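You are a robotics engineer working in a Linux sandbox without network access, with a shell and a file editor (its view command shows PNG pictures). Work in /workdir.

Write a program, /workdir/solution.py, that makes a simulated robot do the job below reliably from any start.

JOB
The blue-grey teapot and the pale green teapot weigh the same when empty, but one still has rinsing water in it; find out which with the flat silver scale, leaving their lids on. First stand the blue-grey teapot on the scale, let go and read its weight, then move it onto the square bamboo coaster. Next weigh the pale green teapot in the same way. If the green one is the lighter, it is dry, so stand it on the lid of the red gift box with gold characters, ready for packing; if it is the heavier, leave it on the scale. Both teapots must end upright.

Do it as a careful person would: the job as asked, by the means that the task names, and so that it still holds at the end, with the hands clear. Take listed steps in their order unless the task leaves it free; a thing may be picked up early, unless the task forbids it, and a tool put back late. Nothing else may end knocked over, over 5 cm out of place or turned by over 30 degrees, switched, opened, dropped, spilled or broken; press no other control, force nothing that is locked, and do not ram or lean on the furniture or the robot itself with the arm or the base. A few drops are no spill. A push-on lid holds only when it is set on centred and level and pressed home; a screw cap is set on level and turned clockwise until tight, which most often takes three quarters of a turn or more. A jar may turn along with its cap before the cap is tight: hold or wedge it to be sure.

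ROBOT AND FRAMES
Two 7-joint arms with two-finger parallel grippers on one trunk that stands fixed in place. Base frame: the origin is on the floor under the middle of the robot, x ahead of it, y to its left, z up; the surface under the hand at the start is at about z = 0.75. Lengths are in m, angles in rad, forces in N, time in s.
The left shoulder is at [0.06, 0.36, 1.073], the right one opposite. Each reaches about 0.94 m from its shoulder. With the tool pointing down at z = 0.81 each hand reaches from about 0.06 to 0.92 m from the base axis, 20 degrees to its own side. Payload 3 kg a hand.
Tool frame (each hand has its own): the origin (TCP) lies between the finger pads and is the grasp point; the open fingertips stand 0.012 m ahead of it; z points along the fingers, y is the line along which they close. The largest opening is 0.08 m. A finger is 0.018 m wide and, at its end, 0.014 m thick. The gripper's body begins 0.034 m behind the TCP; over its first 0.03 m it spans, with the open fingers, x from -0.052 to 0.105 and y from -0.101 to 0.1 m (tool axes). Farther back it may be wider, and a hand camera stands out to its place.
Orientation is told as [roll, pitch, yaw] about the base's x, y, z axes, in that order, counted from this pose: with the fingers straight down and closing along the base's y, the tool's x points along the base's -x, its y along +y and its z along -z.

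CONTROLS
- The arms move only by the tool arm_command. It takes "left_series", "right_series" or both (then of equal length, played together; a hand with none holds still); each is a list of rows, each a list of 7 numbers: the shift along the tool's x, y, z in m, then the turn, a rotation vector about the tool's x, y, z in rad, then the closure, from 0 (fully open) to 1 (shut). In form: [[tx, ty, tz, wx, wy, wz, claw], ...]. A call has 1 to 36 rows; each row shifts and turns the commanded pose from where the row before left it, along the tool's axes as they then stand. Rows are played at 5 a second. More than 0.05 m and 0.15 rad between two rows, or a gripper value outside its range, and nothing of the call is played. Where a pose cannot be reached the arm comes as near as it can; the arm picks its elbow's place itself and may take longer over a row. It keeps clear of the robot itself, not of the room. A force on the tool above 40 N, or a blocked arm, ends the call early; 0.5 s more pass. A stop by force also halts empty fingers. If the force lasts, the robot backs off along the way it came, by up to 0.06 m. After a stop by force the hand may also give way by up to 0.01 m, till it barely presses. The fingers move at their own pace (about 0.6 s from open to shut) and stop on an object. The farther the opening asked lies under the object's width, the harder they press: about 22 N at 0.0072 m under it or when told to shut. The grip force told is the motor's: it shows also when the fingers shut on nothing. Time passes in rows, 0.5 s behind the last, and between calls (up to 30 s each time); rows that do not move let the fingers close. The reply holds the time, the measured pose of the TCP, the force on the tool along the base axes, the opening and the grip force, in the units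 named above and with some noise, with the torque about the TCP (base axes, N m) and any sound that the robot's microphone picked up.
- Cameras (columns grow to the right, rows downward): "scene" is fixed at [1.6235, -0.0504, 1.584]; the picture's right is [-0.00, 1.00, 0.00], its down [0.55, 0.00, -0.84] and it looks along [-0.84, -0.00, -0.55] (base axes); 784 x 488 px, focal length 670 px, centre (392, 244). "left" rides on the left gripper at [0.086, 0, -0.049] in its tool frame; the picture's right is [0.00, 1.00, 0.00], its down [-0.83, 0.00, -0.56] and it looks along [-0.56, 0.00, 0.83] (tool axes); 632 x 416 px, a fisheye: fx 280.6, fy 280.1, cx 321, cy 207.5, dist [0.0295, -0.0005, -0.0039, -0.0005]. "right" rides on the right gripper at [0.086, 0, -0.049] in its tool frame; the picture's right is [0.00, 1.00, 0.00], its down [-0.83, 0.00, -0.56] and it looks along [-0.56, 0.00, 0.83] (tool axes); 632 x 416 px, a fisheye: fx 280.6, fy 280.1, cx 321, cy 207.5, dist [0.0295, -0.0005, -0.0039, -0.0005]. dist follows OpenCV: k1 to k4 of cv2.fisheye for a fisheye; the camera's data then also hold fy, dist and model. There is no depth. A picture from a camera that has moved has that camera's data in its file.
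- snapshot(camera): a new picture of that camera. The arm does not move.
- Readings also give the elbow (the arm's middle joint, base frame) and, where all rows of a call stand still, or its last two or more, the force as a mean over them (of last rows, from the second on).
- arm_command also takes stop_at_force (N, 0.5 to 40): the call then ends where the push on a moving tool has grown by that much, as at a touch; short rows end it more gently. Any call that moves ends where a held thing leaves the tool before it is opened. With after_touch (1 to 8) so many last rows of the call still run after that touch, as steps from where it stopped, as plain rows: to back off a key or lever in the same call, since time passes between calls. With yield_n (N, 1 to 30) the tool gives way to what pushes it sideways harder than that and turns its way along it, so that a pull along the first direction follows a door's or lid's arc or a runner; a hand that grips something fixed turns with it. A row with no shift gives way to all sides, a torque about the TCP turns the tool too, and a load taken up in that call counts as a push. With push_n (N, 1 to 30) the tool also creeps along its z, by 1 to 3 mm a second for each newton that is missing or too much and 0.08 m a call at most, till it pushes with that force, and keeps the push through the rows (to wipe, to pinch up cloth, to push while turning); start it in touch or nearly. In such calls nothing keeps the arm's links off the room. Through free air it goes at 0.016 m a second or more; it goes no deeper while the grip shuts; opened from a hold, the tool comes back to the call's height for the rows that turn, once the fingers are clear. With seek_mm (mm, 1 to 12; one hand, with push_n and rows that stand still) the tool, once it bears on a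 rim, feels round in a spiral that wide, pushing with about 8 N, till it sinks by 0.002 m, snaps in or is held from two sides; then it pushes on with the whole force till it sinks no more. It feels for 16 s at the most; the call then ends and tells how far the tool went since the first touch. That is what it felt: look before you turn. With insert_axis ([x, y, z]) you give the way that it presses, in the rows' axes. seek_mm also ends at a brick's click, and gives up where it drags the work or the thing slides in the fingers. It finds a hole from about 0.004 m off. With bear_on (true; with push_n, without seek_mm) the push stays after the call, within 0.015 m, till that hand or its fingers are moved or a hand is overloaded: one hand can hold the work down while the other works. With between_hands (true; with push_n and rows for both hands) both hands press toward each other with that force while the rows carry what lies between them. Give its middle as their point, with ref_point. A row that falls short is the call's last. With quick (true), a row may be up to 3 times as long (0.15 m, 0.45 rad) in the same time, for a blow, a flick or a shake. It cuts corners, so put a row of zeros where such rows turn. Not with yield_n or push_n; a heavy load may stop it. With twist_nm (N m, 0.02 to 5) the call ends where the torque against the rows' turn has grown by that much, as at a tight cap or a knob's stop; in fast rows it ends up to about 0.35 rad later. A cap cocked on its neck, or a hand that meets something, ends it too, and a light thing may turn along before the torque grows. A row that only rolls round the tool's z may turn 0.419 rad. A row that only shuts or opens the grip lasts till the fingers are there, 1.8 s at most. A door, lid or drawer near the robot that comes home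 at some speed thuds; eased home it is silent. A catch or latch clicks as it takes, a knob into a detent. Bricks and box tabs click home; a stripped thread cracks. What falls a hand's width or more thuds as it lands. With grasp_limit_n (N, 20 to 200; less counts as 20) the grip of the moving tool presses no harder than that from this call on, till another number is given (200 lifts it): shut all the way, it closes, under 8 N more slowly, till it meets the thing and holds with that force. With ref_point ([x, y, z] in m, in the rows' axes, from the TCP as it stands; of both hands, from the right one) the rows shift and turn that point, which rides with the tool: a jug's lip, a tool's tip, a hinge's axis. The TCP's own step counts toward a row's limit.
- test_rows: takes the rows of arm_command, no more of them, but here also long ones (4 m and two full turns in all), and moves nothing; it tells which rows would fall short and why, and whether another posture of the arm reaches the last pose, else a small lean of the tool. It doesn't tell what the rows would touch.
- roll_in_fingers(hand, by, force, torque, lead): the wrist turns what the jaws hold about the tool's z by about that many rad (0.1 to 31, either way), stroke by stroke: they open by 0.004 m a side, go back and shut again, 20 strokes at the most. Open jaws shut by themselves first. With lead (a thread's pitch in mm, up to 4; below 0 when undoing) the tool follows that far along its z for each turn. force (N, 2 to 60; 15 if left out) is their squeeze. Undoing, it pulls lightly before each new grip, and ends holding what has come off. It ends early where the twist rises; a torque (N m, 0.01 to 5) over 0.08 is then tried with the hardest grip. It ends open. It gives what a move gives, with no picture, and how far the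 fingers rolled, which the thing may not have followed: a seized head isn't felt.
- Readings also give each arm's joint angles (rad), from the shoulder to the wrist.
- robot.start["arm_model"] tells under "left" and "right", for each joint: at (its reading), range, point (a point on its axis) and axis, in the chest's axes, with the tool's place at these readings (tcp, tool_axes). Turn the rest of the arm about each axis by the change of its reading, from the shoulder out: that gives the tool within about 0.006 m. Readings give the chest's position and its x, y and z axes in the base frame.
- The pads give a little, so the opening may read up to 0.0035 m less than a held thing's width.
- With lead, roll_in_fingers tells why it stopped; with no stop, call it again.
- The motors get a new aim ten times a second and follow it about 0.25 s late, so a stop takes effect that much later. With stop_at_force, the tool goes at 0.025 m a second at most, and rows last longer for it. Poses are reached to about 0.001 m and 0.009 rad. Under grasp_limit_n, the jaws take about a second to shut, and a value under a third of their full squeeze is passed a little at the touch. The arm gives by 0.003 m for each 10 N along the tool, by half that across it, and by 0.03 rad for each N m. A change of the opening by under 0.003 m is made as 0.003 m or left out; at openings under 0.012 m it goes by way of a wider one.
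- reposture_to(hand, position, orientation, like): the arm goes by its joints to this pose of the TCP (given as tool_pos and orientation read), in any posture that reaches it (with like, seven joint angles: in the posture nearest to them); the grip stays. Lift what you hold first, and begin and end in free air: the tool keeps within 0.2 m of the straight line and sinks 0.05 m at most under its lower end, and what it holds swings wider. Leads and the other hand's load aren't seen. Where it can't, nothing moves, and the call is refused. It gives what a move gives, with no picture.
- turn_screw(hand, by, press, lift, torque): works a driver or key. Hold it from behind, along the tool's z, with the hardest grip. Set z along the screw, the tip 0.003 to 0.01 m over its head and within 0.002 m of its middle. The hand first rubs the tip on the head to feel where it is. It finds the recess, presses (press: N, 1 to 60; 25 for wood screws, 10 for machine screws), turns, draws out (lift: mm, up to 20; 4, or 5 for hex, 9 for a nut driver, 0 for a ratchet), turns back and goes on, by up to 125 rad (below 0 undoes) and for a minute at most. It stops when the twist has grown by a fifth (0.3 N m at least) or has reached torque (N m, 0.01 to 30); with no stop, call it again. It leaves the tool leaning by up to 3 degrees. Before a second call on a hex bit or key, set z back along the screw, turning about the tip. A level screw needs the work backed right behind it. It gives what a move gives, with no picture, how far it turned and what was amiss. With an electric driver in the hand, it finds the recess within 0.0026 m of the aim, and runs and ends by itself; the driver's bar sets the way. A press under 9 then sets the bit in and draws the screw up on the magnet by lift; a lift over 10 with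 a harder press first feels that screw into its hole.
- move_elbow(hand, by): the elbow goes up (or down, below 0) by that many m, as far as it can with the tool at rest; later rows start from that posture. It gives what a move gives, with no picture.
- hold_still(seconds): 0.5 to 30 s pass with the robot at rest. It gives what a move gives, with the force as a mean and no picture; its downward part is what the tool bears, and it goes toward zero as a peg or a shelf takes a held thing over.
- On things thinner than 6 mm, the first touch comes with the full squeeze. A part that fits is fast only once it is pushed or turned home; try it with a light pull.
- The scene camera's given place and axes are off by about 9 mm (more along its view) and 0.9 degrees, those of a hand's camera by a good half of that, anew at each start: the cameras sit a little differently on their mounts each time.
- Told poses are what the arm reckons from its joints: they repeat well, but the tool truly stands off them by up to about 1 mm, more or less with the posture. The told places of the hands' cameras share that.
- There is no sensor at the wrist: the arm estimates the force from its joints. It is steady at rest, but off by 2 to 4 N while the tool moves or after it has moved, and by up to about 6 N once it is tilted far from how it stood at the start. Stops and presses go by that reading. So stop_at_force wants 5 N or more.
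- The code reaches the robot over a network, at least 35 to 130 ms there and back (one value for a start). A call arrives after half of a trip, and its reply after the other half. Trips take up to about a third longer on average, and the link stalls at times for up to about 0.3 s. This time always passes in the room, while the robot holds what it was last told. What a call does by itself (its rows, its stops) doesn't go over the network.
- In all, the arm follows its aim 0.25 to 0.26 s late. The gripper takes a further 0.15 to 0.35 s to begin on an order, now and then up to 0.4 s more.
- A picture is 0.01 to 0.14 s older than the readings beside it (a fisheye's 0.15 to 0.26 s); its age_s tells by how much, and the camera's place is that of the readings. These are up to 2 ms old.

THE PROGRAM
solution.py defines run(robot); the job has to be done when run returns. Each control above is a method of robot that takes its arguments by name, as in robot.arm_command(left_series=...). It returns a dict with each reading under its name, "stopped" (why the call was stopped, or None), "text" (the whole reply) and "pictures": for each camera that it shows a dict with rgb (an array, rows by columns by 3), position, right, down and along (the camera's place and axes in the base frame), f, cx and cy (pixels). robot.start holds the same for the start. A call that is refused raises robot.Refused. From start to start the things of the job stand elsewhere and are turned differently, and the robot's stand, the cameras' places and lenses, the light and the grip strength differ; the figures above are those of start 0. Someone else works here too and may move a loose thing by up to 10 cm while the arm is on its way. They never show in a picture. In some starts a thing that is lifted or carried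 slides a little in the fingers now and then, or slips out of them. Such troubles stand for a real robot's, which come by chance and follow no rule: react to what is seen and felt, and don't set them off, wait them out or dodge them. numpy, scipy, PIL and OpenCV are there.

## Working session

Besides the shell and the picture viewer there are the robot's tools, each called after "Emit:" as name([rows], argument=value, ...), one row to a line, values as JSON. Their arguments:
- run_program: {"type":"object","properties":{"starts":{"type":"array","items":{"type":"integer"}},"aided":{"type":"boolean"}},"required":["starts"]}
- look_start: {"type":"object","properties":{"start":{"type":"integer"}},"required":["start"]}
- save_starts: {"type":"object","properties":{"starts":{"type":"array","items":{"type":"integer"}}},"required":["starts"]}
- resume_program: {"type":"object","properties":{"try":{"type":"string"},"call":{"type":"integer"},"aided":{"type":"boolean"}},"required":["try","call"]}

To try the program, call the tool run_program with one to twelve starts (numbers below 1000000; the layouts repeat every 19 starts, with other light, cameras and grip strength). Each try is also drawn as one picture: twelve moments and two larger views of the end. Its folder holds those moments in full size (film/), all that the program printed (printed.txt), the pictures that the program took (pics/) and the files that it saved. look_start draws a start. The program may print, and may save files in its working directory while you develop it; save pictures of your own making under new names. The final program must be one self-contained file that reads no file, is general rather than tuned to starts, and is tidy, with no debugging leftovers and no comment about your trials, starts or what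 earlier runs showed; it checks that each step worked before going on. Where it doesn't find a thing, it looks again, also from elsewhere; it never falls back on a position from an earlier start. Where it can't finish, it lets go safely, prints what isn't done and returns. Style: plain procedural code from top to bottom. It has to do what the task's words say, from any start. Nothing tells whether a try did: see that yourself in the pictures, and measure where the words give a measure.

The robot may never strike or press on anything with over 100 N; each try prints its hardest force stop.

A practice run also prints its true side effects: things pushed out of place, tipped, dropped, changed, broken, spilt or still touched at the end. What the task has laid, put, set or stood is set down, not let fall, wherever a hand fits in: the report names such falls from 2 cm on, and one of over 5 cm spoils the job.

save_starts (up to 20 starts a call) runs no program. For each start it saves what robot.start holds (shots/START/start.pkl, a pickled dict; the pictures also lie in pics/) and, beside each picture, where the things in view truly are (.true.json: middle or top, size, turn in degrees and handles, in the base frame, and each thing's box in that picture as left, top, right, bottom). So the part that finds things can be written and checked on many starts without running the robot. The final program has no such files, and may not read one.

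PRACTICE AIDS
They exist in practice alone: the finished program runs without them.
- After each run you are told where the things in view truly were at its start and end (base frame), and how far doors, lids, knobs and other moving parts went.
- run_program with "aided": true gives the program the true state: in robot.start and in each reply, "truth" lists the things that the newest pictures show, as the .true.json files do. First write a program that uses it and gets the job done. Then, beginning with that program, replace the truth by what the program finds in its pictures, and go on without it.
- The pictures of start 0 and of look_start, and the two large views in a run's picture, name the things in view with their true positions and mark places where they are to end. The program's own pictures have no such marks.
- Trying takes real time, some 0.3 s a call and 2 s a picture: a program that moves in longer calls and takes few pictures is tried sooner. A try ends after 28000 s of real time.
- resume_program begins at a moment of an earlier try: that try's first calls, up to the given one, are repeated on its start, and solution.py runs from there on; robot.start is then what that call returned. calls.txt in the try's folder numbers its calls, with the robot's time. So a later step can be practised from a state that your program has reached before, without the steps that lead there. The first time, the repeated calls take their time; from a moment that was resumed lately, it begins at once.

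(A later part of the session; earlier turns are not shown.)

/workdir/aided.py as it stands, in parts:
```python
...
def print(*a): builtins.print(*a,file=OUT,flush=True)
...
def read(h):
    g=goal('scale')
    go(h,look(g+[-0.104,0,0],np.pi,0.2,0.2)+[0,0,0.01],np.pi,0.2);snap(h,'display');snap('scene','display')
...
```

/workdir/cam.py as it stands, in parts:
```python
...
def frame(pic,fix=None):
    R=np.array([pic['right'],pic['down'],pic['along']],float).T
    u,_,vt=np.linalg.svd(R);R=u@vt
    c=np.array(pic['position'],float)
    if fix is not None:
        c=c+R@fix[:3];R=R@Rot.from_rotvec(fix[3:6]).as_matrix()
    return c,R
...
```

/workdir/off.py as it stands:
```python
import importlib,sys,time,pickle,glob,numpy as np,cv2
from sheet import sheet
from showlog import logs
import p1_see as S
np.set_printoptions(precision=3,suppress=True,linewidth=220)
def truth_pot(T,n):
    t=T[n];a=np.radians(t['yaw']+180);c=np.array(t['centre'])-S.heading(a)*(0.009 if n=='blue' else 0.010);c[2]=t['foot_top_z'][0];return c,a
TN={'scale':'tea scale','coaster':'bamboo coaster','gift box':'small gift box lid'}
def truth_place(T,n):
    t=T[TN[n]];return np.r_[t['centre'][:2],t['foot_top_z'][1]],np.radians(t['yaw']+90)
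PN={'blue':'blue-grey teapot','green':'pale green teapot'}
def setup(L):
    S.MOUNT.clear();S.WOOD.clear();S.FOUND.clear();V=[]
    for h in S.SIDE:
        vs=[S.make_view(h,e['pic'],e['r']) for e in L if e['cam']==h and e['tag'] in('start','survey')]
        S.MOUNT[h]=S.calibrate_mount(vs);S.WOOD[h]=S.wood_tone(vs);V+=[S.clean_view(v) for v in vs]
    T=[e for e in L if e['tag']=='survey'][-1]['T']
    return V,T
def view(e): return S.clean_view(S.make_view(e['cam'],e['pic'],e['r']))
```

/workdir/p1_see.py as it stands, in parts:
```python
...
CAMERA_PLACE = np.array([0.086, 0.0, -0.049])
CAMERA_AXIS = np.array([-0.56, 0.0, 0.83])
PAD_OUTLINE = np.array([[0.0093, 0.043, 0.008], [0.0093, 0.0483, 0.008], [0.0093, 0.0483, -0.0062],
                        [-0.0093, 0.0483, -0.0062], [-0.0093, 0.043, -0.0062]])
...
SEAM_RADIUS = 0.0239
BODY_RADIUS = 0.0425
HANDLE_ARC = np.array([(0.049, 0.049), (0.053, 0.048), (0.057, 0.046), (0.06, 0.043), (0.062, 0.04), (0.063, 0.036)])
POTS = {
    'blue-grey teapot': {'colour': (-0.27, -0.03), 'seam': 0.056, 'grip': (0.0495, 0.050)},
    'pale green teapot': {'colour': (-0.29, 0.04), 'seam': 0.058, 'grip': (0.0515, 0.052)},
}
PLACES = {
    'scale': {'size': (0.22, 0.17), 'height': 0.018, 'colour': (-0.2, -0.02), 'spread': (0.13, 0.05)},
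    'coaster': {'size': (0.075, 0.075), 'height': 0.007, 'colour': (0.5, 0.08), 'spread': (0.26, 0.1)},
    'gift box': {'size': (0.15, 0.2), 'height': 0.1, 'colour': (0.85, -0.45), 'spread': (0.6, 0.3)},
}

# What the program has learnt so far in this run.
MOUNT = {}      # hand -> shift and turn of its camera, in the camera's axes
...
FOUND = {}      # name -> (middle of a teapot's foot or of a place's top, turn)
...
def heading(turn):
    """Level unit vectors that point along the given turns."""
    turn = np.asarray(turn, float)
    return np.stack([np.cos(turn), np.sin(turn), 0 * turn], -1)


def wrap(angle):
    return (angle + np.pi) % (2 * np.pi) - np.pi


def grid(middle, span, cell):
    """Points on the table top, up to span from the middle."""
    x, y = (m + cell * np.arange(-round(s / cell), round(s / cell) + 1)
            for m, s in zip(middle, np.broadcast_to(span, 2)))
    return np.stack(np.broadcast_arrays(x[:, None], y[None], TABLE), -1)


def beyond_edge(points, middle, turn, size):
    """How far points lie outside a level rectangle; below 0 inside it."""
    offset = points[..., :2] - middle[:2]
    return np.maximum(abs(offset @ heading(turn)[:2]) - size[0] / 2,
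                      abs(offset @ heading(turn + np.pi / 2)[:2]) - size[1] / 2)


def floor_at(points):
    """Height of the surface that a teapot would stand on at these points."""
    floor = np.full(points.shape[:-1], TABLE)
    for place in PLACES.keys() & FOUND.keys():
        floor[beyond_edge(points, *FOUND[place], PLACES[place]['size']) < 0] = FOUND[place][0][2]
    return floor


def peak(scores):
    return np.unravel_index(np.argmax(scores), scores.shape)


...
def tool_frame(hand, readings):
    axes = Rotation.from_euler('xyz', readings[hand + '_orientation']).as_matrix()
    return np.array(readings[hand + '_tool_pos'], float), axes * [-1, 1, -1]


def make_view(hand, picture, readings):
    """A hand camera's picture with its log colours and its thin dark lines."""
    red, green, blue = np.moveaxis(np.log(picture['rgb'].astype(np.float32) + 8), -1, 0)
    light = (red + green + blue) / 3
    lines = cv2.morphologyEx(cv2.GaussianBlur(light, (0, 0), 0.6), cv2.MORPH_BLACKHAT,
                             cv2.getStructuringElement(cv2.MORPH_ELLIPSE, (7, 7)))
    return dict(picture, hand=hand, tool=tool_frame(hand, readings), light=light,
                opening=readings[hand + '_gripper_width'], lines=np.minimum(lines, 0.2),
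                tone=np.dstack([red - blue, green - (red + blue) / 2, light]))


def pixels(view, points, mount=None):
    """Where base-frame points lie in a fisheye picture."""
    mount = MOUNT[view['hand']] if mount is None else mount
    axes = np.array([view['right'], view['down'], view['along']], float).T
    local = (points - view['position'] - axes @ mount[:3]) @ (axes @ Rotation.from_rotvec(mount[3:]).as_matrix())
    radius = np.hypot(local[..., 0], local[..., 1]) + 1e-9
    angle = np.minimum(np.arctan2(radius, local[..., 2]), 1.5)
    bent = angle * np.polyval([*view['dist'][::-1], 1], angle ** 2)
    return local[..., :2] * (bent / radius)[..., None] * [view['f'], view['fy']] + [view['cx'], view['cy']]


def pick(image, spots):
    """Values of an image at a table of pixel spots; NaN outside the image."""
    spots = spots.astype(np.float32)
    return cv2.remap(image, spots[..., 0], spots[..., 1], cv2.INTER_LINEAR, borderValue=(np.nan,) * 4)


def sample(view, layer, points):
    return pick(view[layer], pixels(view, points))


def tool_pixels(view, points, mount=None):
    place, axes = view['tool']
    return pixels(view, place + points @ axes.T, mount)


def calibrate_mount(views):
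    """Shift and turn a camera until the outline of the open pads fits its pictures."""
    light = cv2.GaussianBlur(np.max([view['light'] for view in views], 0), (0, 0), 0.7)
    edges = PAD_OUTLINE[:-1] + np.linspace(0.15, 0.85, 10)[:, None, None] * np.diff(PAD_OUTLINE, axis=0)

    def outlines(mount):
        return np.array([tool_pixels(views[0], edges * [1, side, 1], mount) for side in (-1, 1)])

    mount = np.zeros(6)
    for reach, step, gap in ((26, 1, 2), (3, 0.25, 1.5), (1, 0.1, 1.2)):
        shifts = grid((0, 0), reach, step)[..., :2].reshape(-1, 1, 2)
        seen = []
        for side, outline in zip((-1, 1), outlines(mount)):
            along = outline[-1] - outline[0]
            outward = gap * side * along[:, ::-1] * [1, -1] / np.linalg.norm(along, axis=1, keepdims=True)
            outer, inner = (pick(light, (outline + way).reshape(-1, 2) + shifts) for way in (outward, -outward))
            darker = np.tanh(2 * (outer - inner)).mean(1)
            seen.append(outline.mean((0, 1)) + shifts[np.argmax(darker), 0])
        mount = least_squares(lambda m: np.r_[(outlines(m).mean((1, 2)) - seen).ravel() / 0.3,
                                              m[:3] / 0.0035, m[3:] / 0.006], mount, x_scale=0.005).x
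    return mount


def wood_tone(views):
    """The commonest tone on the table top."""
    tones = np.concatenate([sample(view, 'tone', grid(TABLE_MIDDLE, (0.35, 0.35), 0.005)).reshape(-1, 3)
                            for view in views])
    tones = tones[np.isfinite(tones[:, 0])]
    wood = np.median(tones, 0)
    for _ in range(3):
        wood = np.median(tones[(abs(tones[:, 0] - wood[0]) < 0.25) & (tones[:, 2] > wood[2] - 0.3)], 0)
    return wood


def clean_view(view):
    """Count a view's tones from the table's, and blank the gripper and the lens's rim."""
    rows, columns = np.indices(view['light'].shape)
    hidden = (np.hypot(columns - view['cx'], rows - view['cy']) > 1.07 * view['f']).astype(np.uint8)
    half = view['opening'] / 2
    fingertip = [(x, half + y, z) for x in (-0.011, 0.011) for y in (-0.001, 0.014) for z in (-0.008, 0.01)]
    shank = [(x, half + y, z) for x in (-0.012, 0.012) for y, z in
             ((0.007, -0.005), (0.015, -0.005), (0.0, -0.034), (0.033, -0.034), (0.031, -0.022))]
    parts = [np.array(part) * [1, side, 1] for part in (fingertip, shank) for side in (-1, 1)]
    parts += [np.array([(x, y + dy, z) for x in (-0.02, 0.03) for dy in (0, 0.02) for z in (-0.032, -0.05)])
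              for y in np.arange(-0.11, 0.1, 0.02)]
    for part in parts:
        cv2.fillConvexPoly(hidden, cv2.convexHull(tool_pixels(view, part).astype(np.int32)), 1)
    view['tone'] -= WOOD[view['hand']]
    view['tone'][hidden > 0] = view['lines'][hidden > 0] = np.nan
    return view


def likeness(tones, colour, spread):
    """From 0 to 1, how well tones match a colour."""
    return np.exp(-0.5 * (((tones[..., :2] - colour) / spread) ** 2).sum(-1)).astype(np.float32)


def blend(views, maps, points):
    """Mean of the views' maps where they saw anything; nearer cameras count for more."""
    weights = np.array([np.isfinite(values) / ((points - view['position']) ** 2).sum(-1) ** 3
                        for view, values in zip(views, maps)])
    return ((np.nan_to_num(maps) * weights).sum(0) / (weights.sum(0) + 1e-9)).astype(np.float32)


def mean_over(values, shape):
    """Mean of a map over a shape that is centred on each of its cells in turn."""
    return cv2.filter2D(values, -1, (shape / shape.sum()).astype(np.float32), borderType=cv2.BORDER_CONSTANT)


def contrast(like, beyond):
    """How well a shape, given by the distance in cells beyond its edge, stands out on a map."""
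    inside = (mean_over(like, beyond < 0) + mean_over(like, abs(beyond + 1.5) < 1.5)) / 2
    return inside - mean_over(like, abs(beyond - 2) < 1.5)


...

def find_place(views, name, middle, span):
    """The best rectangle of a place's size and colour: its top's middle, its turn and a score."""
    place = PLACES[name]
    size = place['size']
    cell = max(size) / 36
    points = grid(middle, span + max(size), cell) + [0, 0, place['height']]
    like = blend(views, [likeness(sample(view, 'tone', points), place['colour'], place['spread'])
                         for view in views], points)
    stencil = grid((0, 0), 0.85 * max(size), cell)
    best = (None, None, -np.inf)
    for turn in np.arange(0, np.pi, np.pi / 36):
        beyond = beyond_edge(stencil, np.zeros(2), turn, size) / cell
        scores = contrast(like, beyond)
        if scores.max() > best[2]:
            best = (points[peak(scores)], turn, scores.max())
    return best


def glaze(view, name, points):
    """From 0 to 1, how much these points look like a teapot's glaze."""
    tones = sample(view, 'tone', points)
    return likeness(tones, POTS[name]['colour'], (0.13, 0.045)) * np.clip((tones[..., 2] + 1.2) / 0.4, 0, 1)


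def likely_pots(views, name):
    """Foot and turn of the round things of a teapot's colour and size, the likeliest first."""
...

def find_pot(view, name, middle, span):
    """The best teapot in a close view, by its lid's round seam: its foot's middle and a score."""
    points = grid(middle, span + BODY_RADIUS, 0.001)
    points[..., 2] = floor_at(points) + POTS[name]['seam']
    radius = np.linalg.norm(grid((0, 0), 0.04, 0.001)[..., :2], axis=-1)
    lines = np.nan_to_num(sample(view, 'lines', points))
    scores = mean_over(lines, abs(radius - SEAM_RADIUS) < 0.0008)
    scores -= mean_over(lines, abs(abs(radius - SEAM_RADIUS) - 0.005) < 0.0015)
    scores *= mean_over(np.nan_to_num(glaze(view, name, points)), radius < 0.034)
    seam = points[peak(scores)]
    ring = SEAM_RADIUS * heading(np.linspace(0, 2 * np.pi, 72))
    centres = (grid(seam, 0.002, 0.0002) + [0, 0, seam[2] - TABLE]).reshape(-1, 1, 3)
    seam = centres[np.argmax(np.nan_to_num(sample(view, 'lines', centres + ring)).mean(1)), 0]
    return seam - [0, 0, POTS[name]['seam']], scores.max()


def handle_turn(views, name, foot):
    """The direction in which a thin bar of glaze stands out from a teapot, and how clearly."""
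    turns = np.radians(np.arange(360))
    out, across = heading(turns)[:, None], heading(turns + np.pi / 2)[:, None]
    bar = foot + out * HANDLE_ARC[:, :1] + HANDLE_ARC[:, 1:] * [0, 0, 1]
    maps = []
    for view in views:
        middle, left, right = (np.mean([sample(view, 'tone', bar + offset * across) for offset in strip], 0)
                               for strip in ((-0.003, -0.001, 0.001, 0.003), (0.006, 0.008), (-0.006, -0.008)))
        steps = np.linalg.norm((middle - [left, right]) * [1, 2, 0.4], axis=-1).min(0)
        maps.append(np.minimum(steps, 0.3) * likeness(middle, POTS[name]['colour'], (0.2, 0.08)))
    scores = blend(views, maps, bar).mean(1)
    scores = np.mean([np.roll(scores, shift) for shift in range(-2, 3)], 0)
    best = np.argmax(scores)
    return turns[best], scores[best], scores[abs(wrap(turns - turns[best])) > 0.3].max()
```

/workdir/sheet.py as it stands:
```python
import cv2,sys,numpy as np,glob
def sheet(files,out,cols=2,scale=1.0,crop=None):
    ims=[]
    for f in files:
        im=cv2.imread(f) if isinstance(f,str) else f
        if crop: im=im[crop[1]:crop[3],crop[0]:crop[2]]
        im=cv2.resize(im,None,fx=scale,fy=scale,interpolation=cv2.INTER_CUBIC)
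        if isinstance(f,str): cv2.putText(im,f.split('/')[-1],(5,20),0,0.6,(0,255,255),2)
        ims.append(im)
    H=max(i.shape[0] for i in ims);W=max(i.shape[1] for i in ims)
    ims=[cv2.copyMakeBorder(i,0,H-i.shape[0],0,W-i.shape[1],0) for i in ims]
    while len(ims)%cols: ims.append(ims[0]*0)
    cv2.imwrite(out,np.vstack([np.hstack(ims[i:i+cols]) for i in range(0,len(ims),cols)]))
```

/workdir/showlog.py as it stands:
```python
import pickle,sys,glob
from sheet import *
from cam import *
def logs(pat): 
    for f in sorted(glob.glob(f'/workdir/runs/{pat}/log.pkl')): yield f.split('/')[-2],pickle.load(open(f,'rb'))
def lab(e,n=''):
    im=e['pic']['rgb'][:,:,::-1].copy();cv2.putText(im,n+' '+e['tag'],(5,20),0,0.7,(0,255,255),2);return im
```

View /workdir/v/a.png

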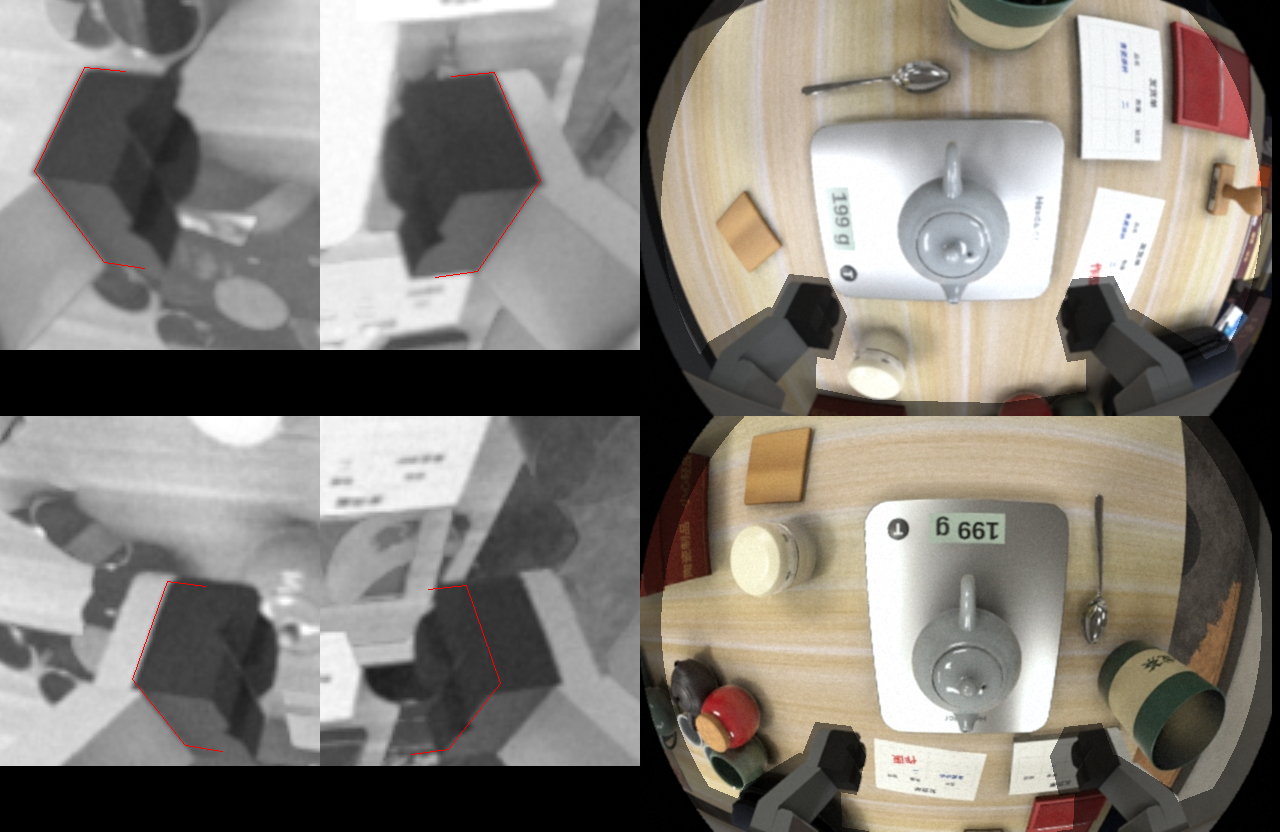

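```bash
cd /workdir && python - <<'E'
s=open('p1_see.py').read()
i=s.index('def calibrate_mount(');j=s.index('def wood_tone(')
s=s[:i]+'''def calibrate_mount(views):
    """The shift and turn of a camera with which the open pads' outline fits its pictures."""
    view = views[0]
    light = cv2.GaussianBlur(np.max([view['light'] for view in views], 0), (0, 0), 0.7)
    edges = PAD_OUTLINE[:-1] + np.linspace(0.15, 0.85, 10)[:, None, None] * np.diff(PAD_OUTLINE, axis=0)
    pads = np.array([edges * [1, -1, 1], edges])
    mount = np.zeros(6)
    along = np.diff(tool_pixels(view, pads[:, [0, -1]], mount), axis=1)
    outward = along[..., ::-1] * [[[[-1, 1]]], [[[1, -1]]]] / np.linalg.norm(along, axis=-1, keepdims=True)

    def darkness(outlines, gap):
        outer, inner = (pick(light, (outlines + way * outward).reshape(len(outlines), -1, 2)) for way in (gap, -gap))
        return np.nan_to_num(np.tanh(2 * (outer - inner))).reshape(len(outlines), 2, -1).mean(-1)

    def mount_for(outlines):
        return least_squares(lambda m: np.r_[(tool_pixels(view, pads, m) - outlines).mean((1, 2)).ravel() / 0.3,
                                             m[:3] / 0.004, m[3:] / 0.007], mount, x_scale=0.005).x

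    shifts = 0.00125 * (np.indices((27, 27, 27)).reshape(3, -1).T - 13)
    outlines = tool_pixels(view, pads + shifts[:, None, None, None], mount)
    mount = mount_for(outlines[np.argmax(darkness(outlines, 2.5).sum(1))])
    for reach, gap in ((6, 1.8), (1.5, 1.2)):
        outlines = tool_pixels(view, pads, mount) + grid((0, 0), reach, reach / 12)[..., :2].reshape(-1, 1, 1, 1, 2)
        mount = mount_for(outlines[np.argmax(darkness(outlines, gap), 0), [0, 1]])
    return mount


'''+s[j:]
i=s.index('def find_place(');j=s.index('def glaze(')
s=s[:i]+'''def find_place(views, name, middle, span):
    """The best rectangle of a place's size and colour: its top's middle, its turn and a score.

    The scale is also known by its display, which lies opposite to its turn.
    """
    place = PLACES[name]
    size = place['size']
    cell = max(size) / 40
    points = grid(middle, span + max(size), cell) + [0, 0, place['height']]
    tones = [sample(view, 'tone', points) for view in views]
    like = blend(views, [likeness(tone, place['colour'], place['spread']) for tone in tones], points)
    green = blend(views, [likeness(tone, DISPLAY_COLOUR, (0.15, 0.03)) for tone in tones], points)
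    stencil = grid((0, 0), 0.85 * max(size), cell)
    best = (None, None, -np.inf)
    for turn in np.arange(0, 2 * np.pi if name == 'scale' else np.pi, np.pi / 36):
        scores = contrast(like, beyond_edge(stencil, np.zeros(2), turn, size) / cell)
        if name == 'scale':
            display = beyond_edge(stencil, DISPLAY_AT * heading(turn), turn, DISPLAY_SIZE) / cell
            scores += 0.5 * contrast(green, display)
        if scores.max() > best[2]:
            best = (points[peak(scores)], turn, scores.max())
    return best


'''+s[j:]
i=s.index('def find_pot(')
s=s[:i]+'''def find_pot(view, name, middle, span):
    """The best teapot in a close view, by its lid's round seam: its foot's middle and a score."""
    cell = 0.0005
    points = grid(middle, span + BODY_RADIUS, cell)
    points[..., 2] = floor_at(points) + POTS[name]['seam']
    light = sample(view, 'tone', points)[..., 2]
    lines = cv2.morphologyEx(cv2.GaussianBlur(np.nan_to_num(light), (0, 0), 1), cv2.MORPH_BLACKHAT,
                             cv2.getStructuringElement(cv2.MORPH_ELLIPSE, (9, 9)))
    lines = np.minimum(lines, 0.15) / 0.15
    radius = np.linalg.norm(grid((0, 0), 0.035, cell)[..., :2], axis=-1)
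    scores = mean_over(lines, abs(radius - SEAM_RADIUS) < 0.0007)
    scores -= mean_over(lines, abs(abs(radius - SEAM_RADIUS) - 0.004) < 0.0015)
    scores *= mean_over(np.nan_to_num(glaze(view, name, points)), radius < 0.034)
    return points[peak(scores)] - [0, 0, POTS[name]['seam']], scores.max()


def handle_turn(views, name, foot, mode=0):
    """The direction in which a thin bar of glaze stands out from a teapot, and how clearly."""
    turns = np.radians(np.arange(360))
    out, across = heading(turns)[:, None], heading(turns + np.pi / 2)[:, None]
    bar = foot + out * HANDLE_ARC[:, :1] + HANDLE_ARC[:, 1:] * [0, 0, 1]
    maps = []
    for view in views:
        profile = np.array([sample(view, 'tone', bar + 0.001 * step * across).mean(1) for step in range(-8, 9)])
        middle = profile[5:12].mean(0)
        steps = np.linalg.norm((middle - [profile[:3].mean(0), profile[-3:].mean(0)]) * [1, 2, 0.4], axis=-1).min(0)
        slopes = np.linalg.norm((profile[2:] - profile[:-2]) * [1, 2, 0.6], axis=-1)
        edges = np.minimum(slopes[2:6].max(0), slopes[-6:-2].max(0))
        sc=[steps,edges,steps+edges][mode%3]
        ray=(view['position']-foot);ray=ray/np.linalg.norm(ray)
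        maps.append(np.minimum(sc, 0.5) * likeness(middle, POTS[name]['colour'], (0.2, 0.08))*(1+(mode//3)*0.7*out[:,0]@ray))
    scores = blend(views, maps, bar[:, 0])
    scores = np.mean([np.roll(scores, shift) for shift in range(-2, 3)], 0)
    best = np.argmax(scores)
    return turns[best], scores[best], scores
'''
s=s.replace('''# What the program has learnt''','''PAN_AT = 0.018          # along the scale's turn, from its middle
DISPLAY_AT = -0.084
DISPLAY_SIZE = (0.023, 0.058)
DISPLAY_COLOUR = (-0.2, 0.05)

# What the program has learnt''').replace("}\n\nPAN_AT","}\nPAN_AT")
s=s.replace('''    lines = cv2.morphologyEx(cv2.GaussianBlur(light, (0, 0), 0.6), cv2.MORPH_BLACKHAT,
                             cv2.getStructuringElement(cv2.MORPH_ELLIPSE, (7, 7)))
''','').replace(" lines=np.minimum(lines, 0.2),","").replace(" = view['lines'][hidden > 0]","").replace(" and its thin dark lines","")
open('p1_see.py','w').write(s)
E
cat > t.py <<'E'
from off import *
import collections
E=collections.defaultdict(list);H=collections.defaultdict(list)
for n,L in logs('00[67]*'):
    V,T=setup(L);out=[n];t0=time.time()
    for p in S.PLACES:
        c,a,s=S.find_place(V,p,S.TABLE_MIDDLE,S.TABLE_SPAN);S.FOUND[p]=(c,a);tc,ta=truth_place(T,p)
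        E[p].append([*(c-tc)[:2]*1000,s,S.wrap(a-ta) if p=='scale' else 0])
    for k,p in PN.items():
        C=S.likely_pots(V,p);c,a,s,cl=C[0];tc,ta=truth_pot(T,k)
        E['survey',k].append([*(c-tc)[:2]*1000,np.degrees(S.wrap(a-ta)),s,cl,s*(cl+.05)/(C[1][2]*(C[1][3]+.05))])
    print(n,S.MOUNT['left']*1000,S.MOUNT['right']*1000)
    for e in L:
        tg=e['tag'].split()
        if e['cam']=='scene': continue
        if tg[0] in('look','pre','up','after') and e['T'][tg[1]]['tilt']==0:
            v=view(e);tc,ta=truth_pot(e['T'],tg[1]);c,s=S.find_pot(v,PN[tg[1]],tc,0.12)
            d=c-tc;o=S.find_pot(v,PN['blue' if tg[1]=='green' else 'green'],tc,0.12)
            k=('far' if tg[0] in('look','after') else 'near',tg[1])
            E[k].append([d@S.heading(ta)*1000,d@S.heading(ta+np.pi/2)*1000,s*100,o[1]/s])
            if np.linalg.norm(d)>0.004: print('   BAD',e['tag'],np.array(E[k][-1]),d[2],tc)
            if k[0]=='far':
                for m in range(6):
                    a,c1,sc=S.handle_turn([v],PN[tg[1]],c,m);near=abs(S.wrap(np.radians(np.arange(360))-ta))<0.2
                    H[m].append([sc[near].max()/sc[~near].max(),np.degrees(S.wrap(np.radians(np.argmax(sc*near))-ta)),sc[near].max()])
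        if tg[0] in('over','after'):
            v=view(e);q=truth_pot(e['T'],tg[1])[0]
            for p in S.PLACES:
                tc,ta=truth_place(e['T'],p)
                if np.linalg.norm((q-tc)[:2])<0.04:
                    c,a,s=S.find_place([v],p,tc,0.12);E[tg[0],p].append([*(c-tc)[:2]*1000,s,S.wrap(a-ta) if p=='scale' else 0])
np.set_printoptions(precision=2)
for k,v in E.items(): print(k,len(v),'med',np.median(v,0),'min',np.min(v,0),'max',np.max(v,0))
for k,v in H.items(): v=np.array(v);print(k,np.sort(v[:,0])[:6],np.median(v[:,0]),v[:,1].std(),abs(v[:,1]).max(),v[:,2].min())
E
python t.py
```

```text
006_start0 [ 3.099  3.987 -9.201 -2.285  0.294 -2.101] [ 1.857  6.208 -4.203 -2.22   2.267  3.983]
   BAD after blue [-4.     1.    55.832  0.404] 0.0 [0.668 0.221 0.768]
   BAD look blue [-4.     1.    57.733  0.411] 0.0 [0.668 0.221 0.768]
   BAD pre blue [-4.     0.5   18.578  0.439] 0.0 [0.668 0.221 0.768]
   BAD after blue [-4.5   -0.    38.894  0.407] 0.0 [ 0.377 -0.005  0.757]
006_start13 [-5.806  1.752  2.142 -0.202  0.679  6.49 ] [ -0.835  -2.27  -10.81   -0.757  -0.602  -0.517]
006_start5 [-0.548  8.712  8.774 -1.183 -0.415 -0.272] [ 0.093  2.514  5.056 -0.023 -2.071 -4.382]
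007_start1 [-7.039  0.666 -0.468 -0.243 -1.354  3.137] [-6.074  1.73  -4.844 -1.094 -0.231  4.907]
   BAD pre green [48.954  1.41  14.817  0.696] 0.0 [0.664 0.221 0.768]
007_start13 [-5.808  1.73   2.149 -0.196  0.867  6.887] [ -0.838  -2.293 -10.804  -0.75   -0.403  -0.064]
007_start15 [ 0.225 -5.998 -0.125  1.573  2.416  4.295] [-1.125  0.577  4.95   0.46  -1.202 -1.557]
   BAD look blue [ 3.     4.5   69.141  0.467] 0.0 [0.78 0.06 0.75]
   BAD pre blue [ 2.5    5.    24.416  0.415] 0.0 [0.78 0.06 0.75]
   BAD up blue [ 2.     5.    31.072  0.451] 0.0 [0.718 0.221 0.768]
   BAD after blue [ 1.5    4.5   58.024  0.467] 0.0 [0.718 0.221 0.768]
   BAD look blue [ 1.5    5.    58.52   0.461] 0.0 [0.718 0.221 0.768]
   BAD pre blue [ 1.5    4.5   32.812  0.457] 0.0 [0.718 0.221 0.768]
   BAD up blue [ 2.567  5.259 28.728  0.411] 0.0 [ 0.405 -0.142  0.757]
   BAD after blue [ 1.488  4.217 51.035  0.451] 0.0 [ 0.405 -0.142  0.757]
   BAD look green [ 3.     6.5   41.587  0.262] 0.0 [ 0.66  -0.029  0.75 ]
   BAD pre green [ 3.     6.    10.776  0.924] 0.0 [ 0.66  -0.029  0.75 ]
   BAD up green [55.714  4.576 11.986  0.877] 0.0 [0.717 0.219 0.768]
   BAD after green [ 2.923  6.477 49.813  0.224] 0.0 [0.717 0.219 0.768]
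   BAD look green [ 2.44   6.348 50.305  0.23 ] 0.0 [0.717 0.219 0.768]
   BAD pre green [56.197  4.705 12.289  0.85 ] 0.0 [0.717 0.219 0.768]
   BAD up green [ 3.182  5.303 21.899  0.264] 0.0 [ 0.569 -0.17   0.85 ]
   BAD after green [ 3.889  5.303 50.873  0.261] 0.0 [ 0.569 -0.17   0.85 ]
007_start17 [-4.525  0.612  2.08   0.109  0.614  5.135] [-3.719 -2.989  3.685  1.267 -5.486 -7.255]
007_start23 [-0.137 -0.814 -0.755  0.114  3.865  7.961] [ 6.068 -0.434  0.923  0.237  3.024  1.097]
007_start29 [ 3.556  8.199  8.8   -1.027  2.53   1.965] [-1.742 -3.157  6.263  1.63   2.579  6.097]
007_start3 [ 2.523 -8.899 -2.836  2.011 -0.57  -2.885] [-0.529  3.799 -1.031 -1.154 -1.267 -2.486]
   BAD look blue [ 0.5   -6.5   70.765  0.426] 0.0 [0.68 0.01 0.75]
   BAD pre blue [ 0.5   -6.    18.753  0.505] 0.0 [0.68 0.01 0.75]
   BAD up blue [ 0.5   -4.    33.085  0.452] 0.0 [0.616 0.17  0.768]
   BAD after blue [ 1.5   -5.    52.946  0.447] 0.0 [0.616 0.17  0.768]
   BAD look blue [ 1.    -5.    55.765  0.453] 0.0 [0.616 0.17  0.768]
   BAD pre blue [ 1.    -4.5   31.803  0.428] 0.0 [0.616 0.17  0.768]
   BAD up blue [-0.598 -4.964 24.689  0.443] 0.0 [ 0.439 -0.017  0.757]
   BAD after blue [ 0.085 -5.147 56.304  0.422] 0.0 [ 0.439 -0.017  0.757]
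007_start8 [-1.545 -0.773  2.011  0.456  2.764  6.88 ] [ 0.155 -2.68   1.674  0.922 -3.46  -6.989]
   BAD up green [-126.926   17.324   24.888    0.463] -0.09999999999999998 [ 0.518 -0.22   0.85 ]
scale 11 med [-0.5  -0.    0.98  0.  ] min [-6.5  -0.5   0.89  0.  ] max [-0.5   6.    1.03  0.  ]
coaster 11 med [-0.37 -1.5   0.65  0.  ] min [-4.   -2.5   0.56  0.  ] max [2.37 2.88 0.72 0.  ]
gift box 11 med [0.   0.   0.67 0.  ] min [-5.   -5.    0.58  0.  ] max [0.   0.   0.75 0.  ]
('survey', 'blue') 11 med [ 0.   -0.   -1.    0.57  0.13  1.7 ] min [-2.5  -5.   -3.    0.54  0.09  1.25] max [2.5  0.   0.   0.59 0.14 2.11]
('survey', 'green') 11 med [ 1.99 -2.15  0.    0.57  0.14  3.32] min [  -3.01   -4.65 -134.      0.52    0.11    2.55] max [4.49 0.35 2.   0.6  0.16 4.72]
('far', 'blue') 43 med [-0.5   1.   70.39  0.41] min [-4.5  -6.5  32.99  0.29] max [ 3.    5.   84.8   0.47]
('near', 'blue') 43 med [-0.5   0.5  28.53  0.4 ] min [-4.   -6.   13.83  0.26] max [ 2.57  5.26 37.35  0.5 ]
('over', 'scale') 19 med [0.   0.   0.91 0.  ] min [-5.5  -5.5   0.85  0.  ] max [0.   5.5  1.05 0.  ]
('after', 'scale') 19 med [0.  0.  0.9 0. ] min [-5.5  -5.5   0.79  0.  ] max [0.  5.5 1.  0. ]
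('over', 'coaster') 10 med [-1.88 -0.94  0.66  0.  ] min [-7.5  -1.88  0.54  0.  ] max [1.88 5.62 0.76 0.  ]
('after', 'coaster') 10 med [-15.94 157.5    0.14   0.  ] min [ -97.5  -159.38    0.13    0.  ] max [ 91.87 159.38   0.16   0.  ]
('far', 'green') 42 med [ 0.28 -0.22 56.92  0.38] min [-2.07 -2.98 40.29  0.22] max [ 3.89  6.5  72.84  0.53]
('near', 'green') 42 med [ 0.6  -0.   21.89  0.52] min [-126.93   -2.48   10.78    0.26] max [56.2  17.32 37.89  1.3 ]
('over', 'gift box') 8 med [0.   0.   0.54 0.  ] min [ -5.   -10.     0.52   0.  ] max [0.   5.   0.57 0.  ]
('after', 'gift box') 8 med [0.   0.   0.66 0.  ] min [-5.    0.    0.61  0.  ] max [0.  5.  0.7 0. ]
0 [0.47 0.48 0.5  0.52 1.01 1.01] 1.5732512474060059 0.8728111525172446 4.000000000000005 0.033699337393045425
1 [0.77 0.78 0.81 0.83 0.9  0.93] 1.6902621984481812 1.0727192752992831 5.000000000000045 0.049828510731458664
2 [0.86 0.86 0.88 0.9  0.91 0.93] 1.5415403842926025 0.9349795993555555 4.000000000000005 0.08623006194829941
3 [0.75 0.77 0.79 0.85 1.12 1.36] 2.4011378288269043 0.8728111525172446 4.000000000000005 0.04220283776521683
4 [1.28 1.59 1.6  1.64 1.65 1.73] 3.130981922149658 1.0727192752992831 5.000000000000045 0.062416695058345795
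5 [1.18 1.35 1.39 1.39 1.41 1.62] 2.6327641010284424 0.9349795993555555 4.000000000000005 0.10801438987255096
```

```bash
cd /workdir && cat > t.py <<'E'
from off import *
ims=[]
for n,L in logs('00[67]*'):
    if n not in('007_start3','007_start15','006_start0'): continue
    V,T=setup(L)
    vs=[v for v in V if v['hand']=='left'];print(n,S.MOUNT['left']*1000,[v['opening'] for v in vs],[(v['f'],v['cx'],v['cy']) for v in vs])
    for v in vs: print(v['tool'][1].T@(v['position']-v['tool'][0]),v['tool'][1].T@v['along'])
    g=np.exp(np.max([v['light'] for v in vs],0))
    im=cv2.cvtColor(cv2.resize(np.clip(g,0,255),None,fx=3,fy=3).astype(np.uint8),cv2.COLOR_GRAY2BGR)
    for side in(-1,1):
        cv2.polylines(im,[((S.tool_pixels(vs[0],S.PAD_OUTLINE*[1,side,1])+0.5)*3).astype(np.int32)],False,(0,0,255))
    ims.append(np.hstack([im[780:1130,440:700],im[780:1130,1220:1480]]))
sheet(ims,'v/a.png',3)
E
python t.py
```

```text
006_start0 [ 3.099  3.987 -9.201 -2.285  0.294 -2.101] [0.08, 0.08, 0.08] [(280.6, 321.0, 207.5), (280.6, 321.0, 207.5), (280.6, 321.0, 207.5)]
[ 0.087 -0.    -0.048] [-0.562 -0.002  0.827]
[ 0.087  0.    -0.048] [-0.563 -0.001  0.827]
[ 0.087  0.    -0.048] [-0.563 -0.002  0.826]
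007_start15 [ 0.225 -5.998 -0.125  1.573  2.416  4.295] [0.0799, 0.0799, 0.0799] [(280.6, 321.0, 207.5), (280.6, 321.0, 207.5), (280.6, 321.0, 207.5)]
[ 0.085  0.001 -0.048] [-0.562  0.     0.827]
[ 0.085  0.001 -0.049] [-0.563  0.001  0.827]
[ 0.085  0.001 -0.049] [-0.563  0.     0.827]
007_start3 [ 2.523 -8.899 -2.836  2.011 -0.57  -2.885] [0.08, 0.08, 0.08] [(280.6, 321.0, 207.5), (280.6, 321.0, 207.5), (280.6, 321.0, 207.5)]
[ 0.086 -0.001 -0.049] [-0.563 -0.001  0.827]
[ 0.086 -0.001 -0.049] [-0.562 -0.002  0.827]
[ 0.086 -0.001 -0.049] [-0.562 -0.001  0.827]
```

View /workdir/v/a.png

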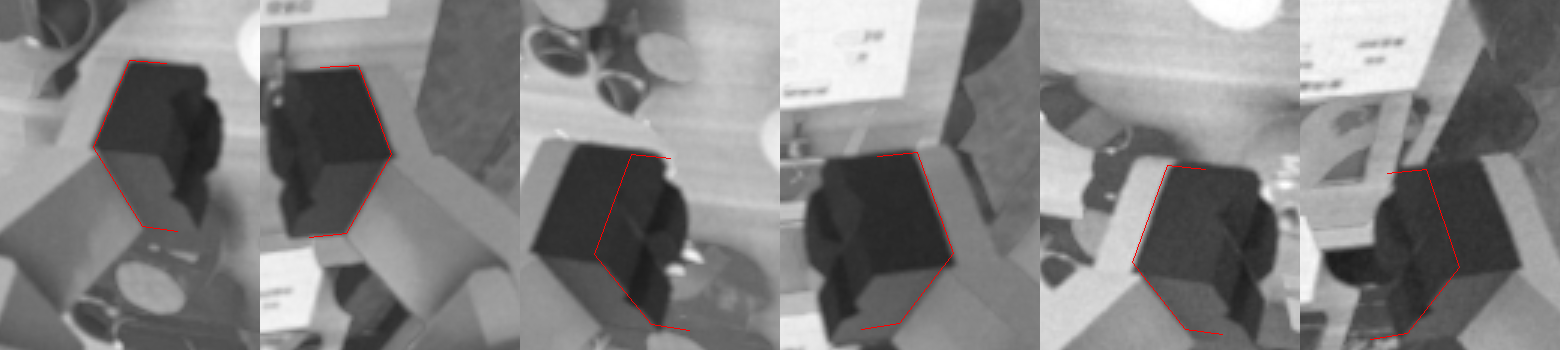

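```bash
cd /workdir && python - <<'E'
s=open('p1_see.py').read()
s=s.replace("light = cv2.GaussianBlur(np.max([view['light'] for view in views], 0), (0, 0), 0.7)","light = cv2.GaussianBlur(np.exp(np.max([view['tone'][..., 2] for view in views], 0)), (0, 0), 0.7)")
s=s.replace("np.tanh(2 * (outer - inner))","np.tanh((outer - inner) / 50)").replace("darkness(outlines, 2.5)","darkness(outlines, 3.5)").replace("((6, 1.8), (1.5, 1.2))","((8, 2), (1.5, 1.2))")
s=s.replace(" light=light,","").replace("view['light'].shape","view['tone'].shape[:2]")
open('p1_see.py','w').write(s)
E
cat > t2.py <<'E'
from off import *
from scipy.spatial.transform import Rotation as Rot
np.set_printoptions(precision=2)
for n,L in list(logs('00[67]*'))[:3]:
  for h in S.SIDE:
    o=[]
    for e in L:
        if e['cam']==h:
            p,R=S.tool_frame(h,e['r']);pic=e['pic'];o.append(np.r_[R.T@(pic['position']-p),R.T@pic['along']]*1000)
    o=np.array(o);print(n,h,o.mean(0),o.std(0),np.ptp(o,axis=0))
print(L[3]['r'],L[3]['pic']['position'],L[3]['pic']['along'])
E
python t2.py; sed -i 's/for m in range(6)/for m in (4,)/' t.py; git -C /workdir status 2>/dev/null | head -1
cat > ev.py <<'E'
from off import *
import collections
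E=collections.defaultdict(list)
for n,L in logs(sys.argv[1]):
    V,T=setup(L);K=collections.defaultdict(list)
    for p in S.PLACES: S.FOUND[p]=truth_place(T,p)
    for e in L:
        tg=e['tag'].split()
        if e['cam']=='scene': continue
        if tg[0] in('look',) and e['T'][tg[1]]['tilt']==0:
            v=view(e);tc,ta=truth_pot(e['T'],tg[1]);c,s=S.find_pot(v,PN[tg[1]],tc,0.02);d=c-tc
            K[e['cam']].append([d@S.heading(ta)*1000,d@S.heading(ta+np.pi/2)*1000])
    np.set_printoptions(precision=1)
    for h in K: print(n,h,S.MOUNT[h]*1000,np.mean(K[h],0),np.std(K[h],0))
E
python ev.py '00[67]*'
```

```text
006_start0 left [  86.29   -0.96  -48.7  -563.39   -0.06  826.2 ] [0.37 0.52 0.21 0.62 0.97 0.41] [1.36 1.89 0.8  2.12 3.51 1.42]
006_start0 right [  86.02    0.66  -49.33 -561.92   -1.08  827.19] [0.57 0.75 0.18 0.47 1.24 0.32] [2.03 2.61 0.84 2.22 3.94 1.42]
006_start13 left [  85.82    0.88  -48.79 -561.97    1.2   827.16] [0.7  0.35 0.16 0.77 0.97 0.53] [2.14 1.13 0.72 2.99 3.63 2.03]
006_start13 right [  85.39    0.97  -49.44 -561.86    1.5   827.27] [0.1  0.04 0.16 0.63 0.43 0.48] [0.23 0.09 0.37 1.53 1.   1.13]
006_start5 left [  86.67   -0.47  -48.72 -562.01   -0.25  827.14] [0.55 0.27 0.16 0.59 0.67 0.39] [2.18 1.14 0.7  2.81 2.96 1.82]
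006_start5 right [  86.19    0.12  -49.22 -562.25    0.03  826.95] [1.02 0.24 0.16 0.6  0.88 0.41] [2.34 0.8  0.53 1.84 2.86 1.18]
{'stopped': None, 'clock': 5.7, 'left_tool_pos': [0.42, 0.1699, 1.0998], 'left_orientation': [-0.004, 0.298, -0.002], 'left_force': [0.0, -1.3, -2.0], 'left_mean force': [0.05, -1.36, -1.96], 'left_moment': [0.23, 0.01, 0.02], 'left_gripper_width': 0.0799, 'left_grasp_force': 0.0, 'left_joint angles': [0.18, -0.288, 0.225, 2.26, 0.18, 1.442, 0.339], 'left_elbow': [0.0441, 0.3441, 1.3991], 'right_tool_pos': [0.4201, -0.2301, 1.1005], 'right_orientation': [-0.003, 0.297, 0.0], 'right_force': [-1.3, 1.7, 0.9], 'right_mean force': [-1.34, 1.73, 0.86], 'right_moment': [-0.19, -0.06, -0.23], 'right_gripper_width': 0.0799, 'right_grasp_force': 0.0, 'right_joint angles': [0.25, -0.346, 0.049, 2.32, 0.098, 1.454, 0.267], 'right_elbow': [0.0301, -0.364, 1.3981], 'chest position': [-0.0001, 0.0, 1.073], 'chest axes': [[1.0, 0.0, 0.0], [0.0, 1.0, 0.0], [0.0, 0.0, 1.0]]} [0.35 0.17 1.17] [ 0.29 -0.   -0.96]
006_start0 left [ 3.1  4.1 -9.  -2.3 -0.1 -3. ] [-4.2  1.2] [0.3 0.2]
006_start0 right [ 1.9  6.3 -4.  -2.2  2.1  3.6] [-1.  -0.2] [0.7 0.6]
006_start13 left [-5.8  1.7  2.1 -0.2  0.6  6.4] [-1.3  1.5] [0.8 0. ]
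006_start5 left [-0.6  8.7  8.8 -1.2 -0.6 -0.7] [-0.7 -0.3] [1.1 0.6]
006_start5 right [ 0.1  2.6  5.2 -0.  -2.2 -4.7] [-2.  -0.9] [0. 0.]
007_start1 left [-7.   0.7 -0.4 -0.2 -1.6  2.7] [-1.5  1.7] [1.  0.7]
007_start1 right [-6.1  1.8 -4.7 -1.1 -0.4  4.6] [-0.1  1.7] [0.8 0.8]
007_start13 left [-5.8  1.7  2.1 -0.2  0.4  6. ] [-0.7  1.2] [0.7 0.2]
007_start13 right [ -0.8  -2.2 -10.7  -0.8  -0.7  -0.6] [0.6 2. ] [0. 0.]
007_start15 left [ 3.9 -2.6  6.6  1.5  4.4  4.9] [0.1 1.3] [0.4 0.8]
007_start15 right [-1.1  0.7  5.1  0.5 -1.2 -1.6] [2.6 1.9] [0. 0.]
007_start17 left [-4.5  0.7  2.1  0.1  0.5  4.9] [ 0.  -0.7] [1.1 0.2]
007_start17 right [-3.7 -2.9  3.7  1.3 -5.7 -7.6] [-2.1 -1.9] [0. 0.]
007_start23 left [-0.1 -0.7 -0.6  0.1  3.4  7.1] [-1.8  1.5] [0.8 0.5]
007_start23 right [ 6.1 -0.4  1.   0.2  3.1  1.2] [-1.4  0.8] [0.4 0.7]
007_start29 left [ 3.5  8.3  8.9 -1.   2.2  1.3] [-0.5  0.5] [0.  0.5]
007_start29 right [-1.8 -3.1  6.3  1.6  2.6  6.2] [1.6 1.9] [0. 0.]
007_start3 left [ 2.6 -9.  -2.9  2.   0.2 -1.6] [ 1.  -5.7] [0.5 0.7]
007_start3 right [-0.5  3.9 -0.9 -1.2 -1.6 -3.2] [-0.4 -2. ] [1.1 1.1]
007_start8 left [-1.5 -0.7  2.2  0.5  2.4  6.1] [-0.2 -0.2] [1.2 0.2]
007_start8 right [ 0.2 -2.6  1.7  0.9 -3.7 -7.5] [0.9 0.3] [0.6 0.8]
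```

```bash
cd /workdir && python - <<'E'
s=open('p1_see.py').read()
i=s.index('def make_view(');j=s.index('def wood_tone(')
s=s[:i]+'''def make_view(hand, picture, readings):
    """A hand camera's picture with its log colours and the tool's frame."""
    red, green, blue = np.moveaxis(np.log(picture['rgb'].astype(np.float32) + 8), -1, 0)
    return dict(picture, hand=hand, tool=tool_frame(hand, readings), opening=readings[hand + '_gripper_width'],
                tone=np.dstack([red - blue, green - (red + blue) / 2, (red + green + blue) / 3]))


def tool_pixels(view, points, mount=None):
    """Where points that are given in the tool's frame lie in the fisheye picture."""
    mount = MOUNT[view['hand']] if mount is None else mount
    local = (points - CAMERA_PLACE - mount[:3]) @ (CAMERA_AXES @ Rotation.from_rotvec(mount[3:]).as_matrix())
    radius = np.hypot(local[..., 0], local[..., 1]) + 1e-9
    angle = np.minimum(np.arctan2(radius, local[..., 2]), 1.5)
    bent = angle * np.polyval([*view['dist'][::-1], 1], angle ** 2)
    return local[..., :2] * (bent / radius)[..., None] * [view['f'], view['fy']] + [view['cx'], view['cy']]


def pick(image, spots):
    """Values of an image at a table of pixel spots; NaN outside the image."""
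    spots = spots.astype(np.float32)
    return cv2.remap(image, spots[..., 0], spots[..., 1], cv2.INTER_LINEAR, borderValue=(np.nan,) * 4)


def sample(view, layer, points):
    """Values of one of a view's layers at a table of base-frame points."""
    place, axes = view['tool']
    return pick(view[layer], tool_pixels(view, (points - place) @ axes))


'''+s[s.index('def calibrate_mount('):]
s=s.replace("CAMERA_AXIS = np.array([-0.56, 0.0, 0.83])","CAMERA_AXES = Rotation.from_euler('YZ', [-0.597, np.pi / 2]).as_matrix()    # right, down, along")
open('p1_see.py','w').write(s)
E
cat > t2.py <<'E'
from off import *
print(S.CAMERA_AXES.T)
ims=[]
for n,L in logs('007_start3'):
    vs=[S.make_view('left',e['pic'],e['r']) for e in L if e['cam']=='left' and e['tag'] in('start','survey')]
    m=S.calibrate_mount(vs);print(m)
    for v in vs:
        im=cv2.resize(v['rgb'][:,:,::-1],None,fx=3,fy=3)
        for side in(-1,1):
            cv2.polylines(im,[((S.tool_pixels(v,S.PAD_OUTLINE*[1,side,1],m)+0.5)*3).astype(np.int32)],False,(0,0,255))
        ims.append(np.hstack([im[820:1170,440:700],im[820:1170,1220:1480]]))
sheet(ims,'v/a.png',3)
E
python t2.py; python ev.py '00[67]*' | awk '{print $1,$2,$(NF-5),$(NF-4),$(NF-3),$(NF-2),$(NF-1),$NF}'
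```

```text
[[ 0.     1.     0.   ]
 [-0.827  0.    -0.562]
 [-0.562  0.     0.827]]
[ 0.009  0.001  0.003  0.002 -0.    -0.001]
006_start0 left -0.6 -4.2] [-2.8 0.2] [0.3 0.2]
006_start0 right 2. 3.1] [-0.4 -0.4] [0.3 0.1]
006_start13 left 1.3 6.7] [-2. 1.] [0. 0.5]
006_start5 left -0.9 -0.9] [-0. 0.1] [0.3 0.5]
006_start5 right -2.7 -5.6] [0. 0.] [0. 0.]
007_start1 left 2. ] [-0.8 0.2] [0.8 0.2]
007_start1 right -0.3 3.7] [0.8 0.5] [0.3 0.5]
007_start13 left 1.1 6.3] [-1.3 0.7] [0.3 0.3]
007_start13 right 0.4] [-0.5 0. ] [0. 0.]
007_start15 left 4.7 4.6] [-1.2 -0.1] [0.5 0.4]
007_start15 right -0.7 -1.2] [-0.5 0.5] [0. 0.]
007_start17 left 5.8] [ 0.3 -0.5] [0.2 0.2]
007_start17 right -6.2 -7.9] [-1. 0.] [0. 0.]
007_start23 left 7.5] [-1.2 0.5] [0.8 0. ]
007_start23 right 2.9 0.4] [-0.8 0.2] [0.3 0.3]
007_start29 left 2.4 1.2] [-1. -0.] [0. 0.]
007_start29 right 2.4 5.3] [0. 0.5] [0. 0.]
007_start3 left -1.5] [ 1.5 -4.7] [0. 0.3]
007_start3 right -2.1 -3.7] [-1. -0.3] [0.4 0.5]
007_start8 left [-1.2 -0. ] [0.2 0. ]
007_start8 right -3.2 -6.8] [-0.3 -0.6] [0.7 0.9]
```

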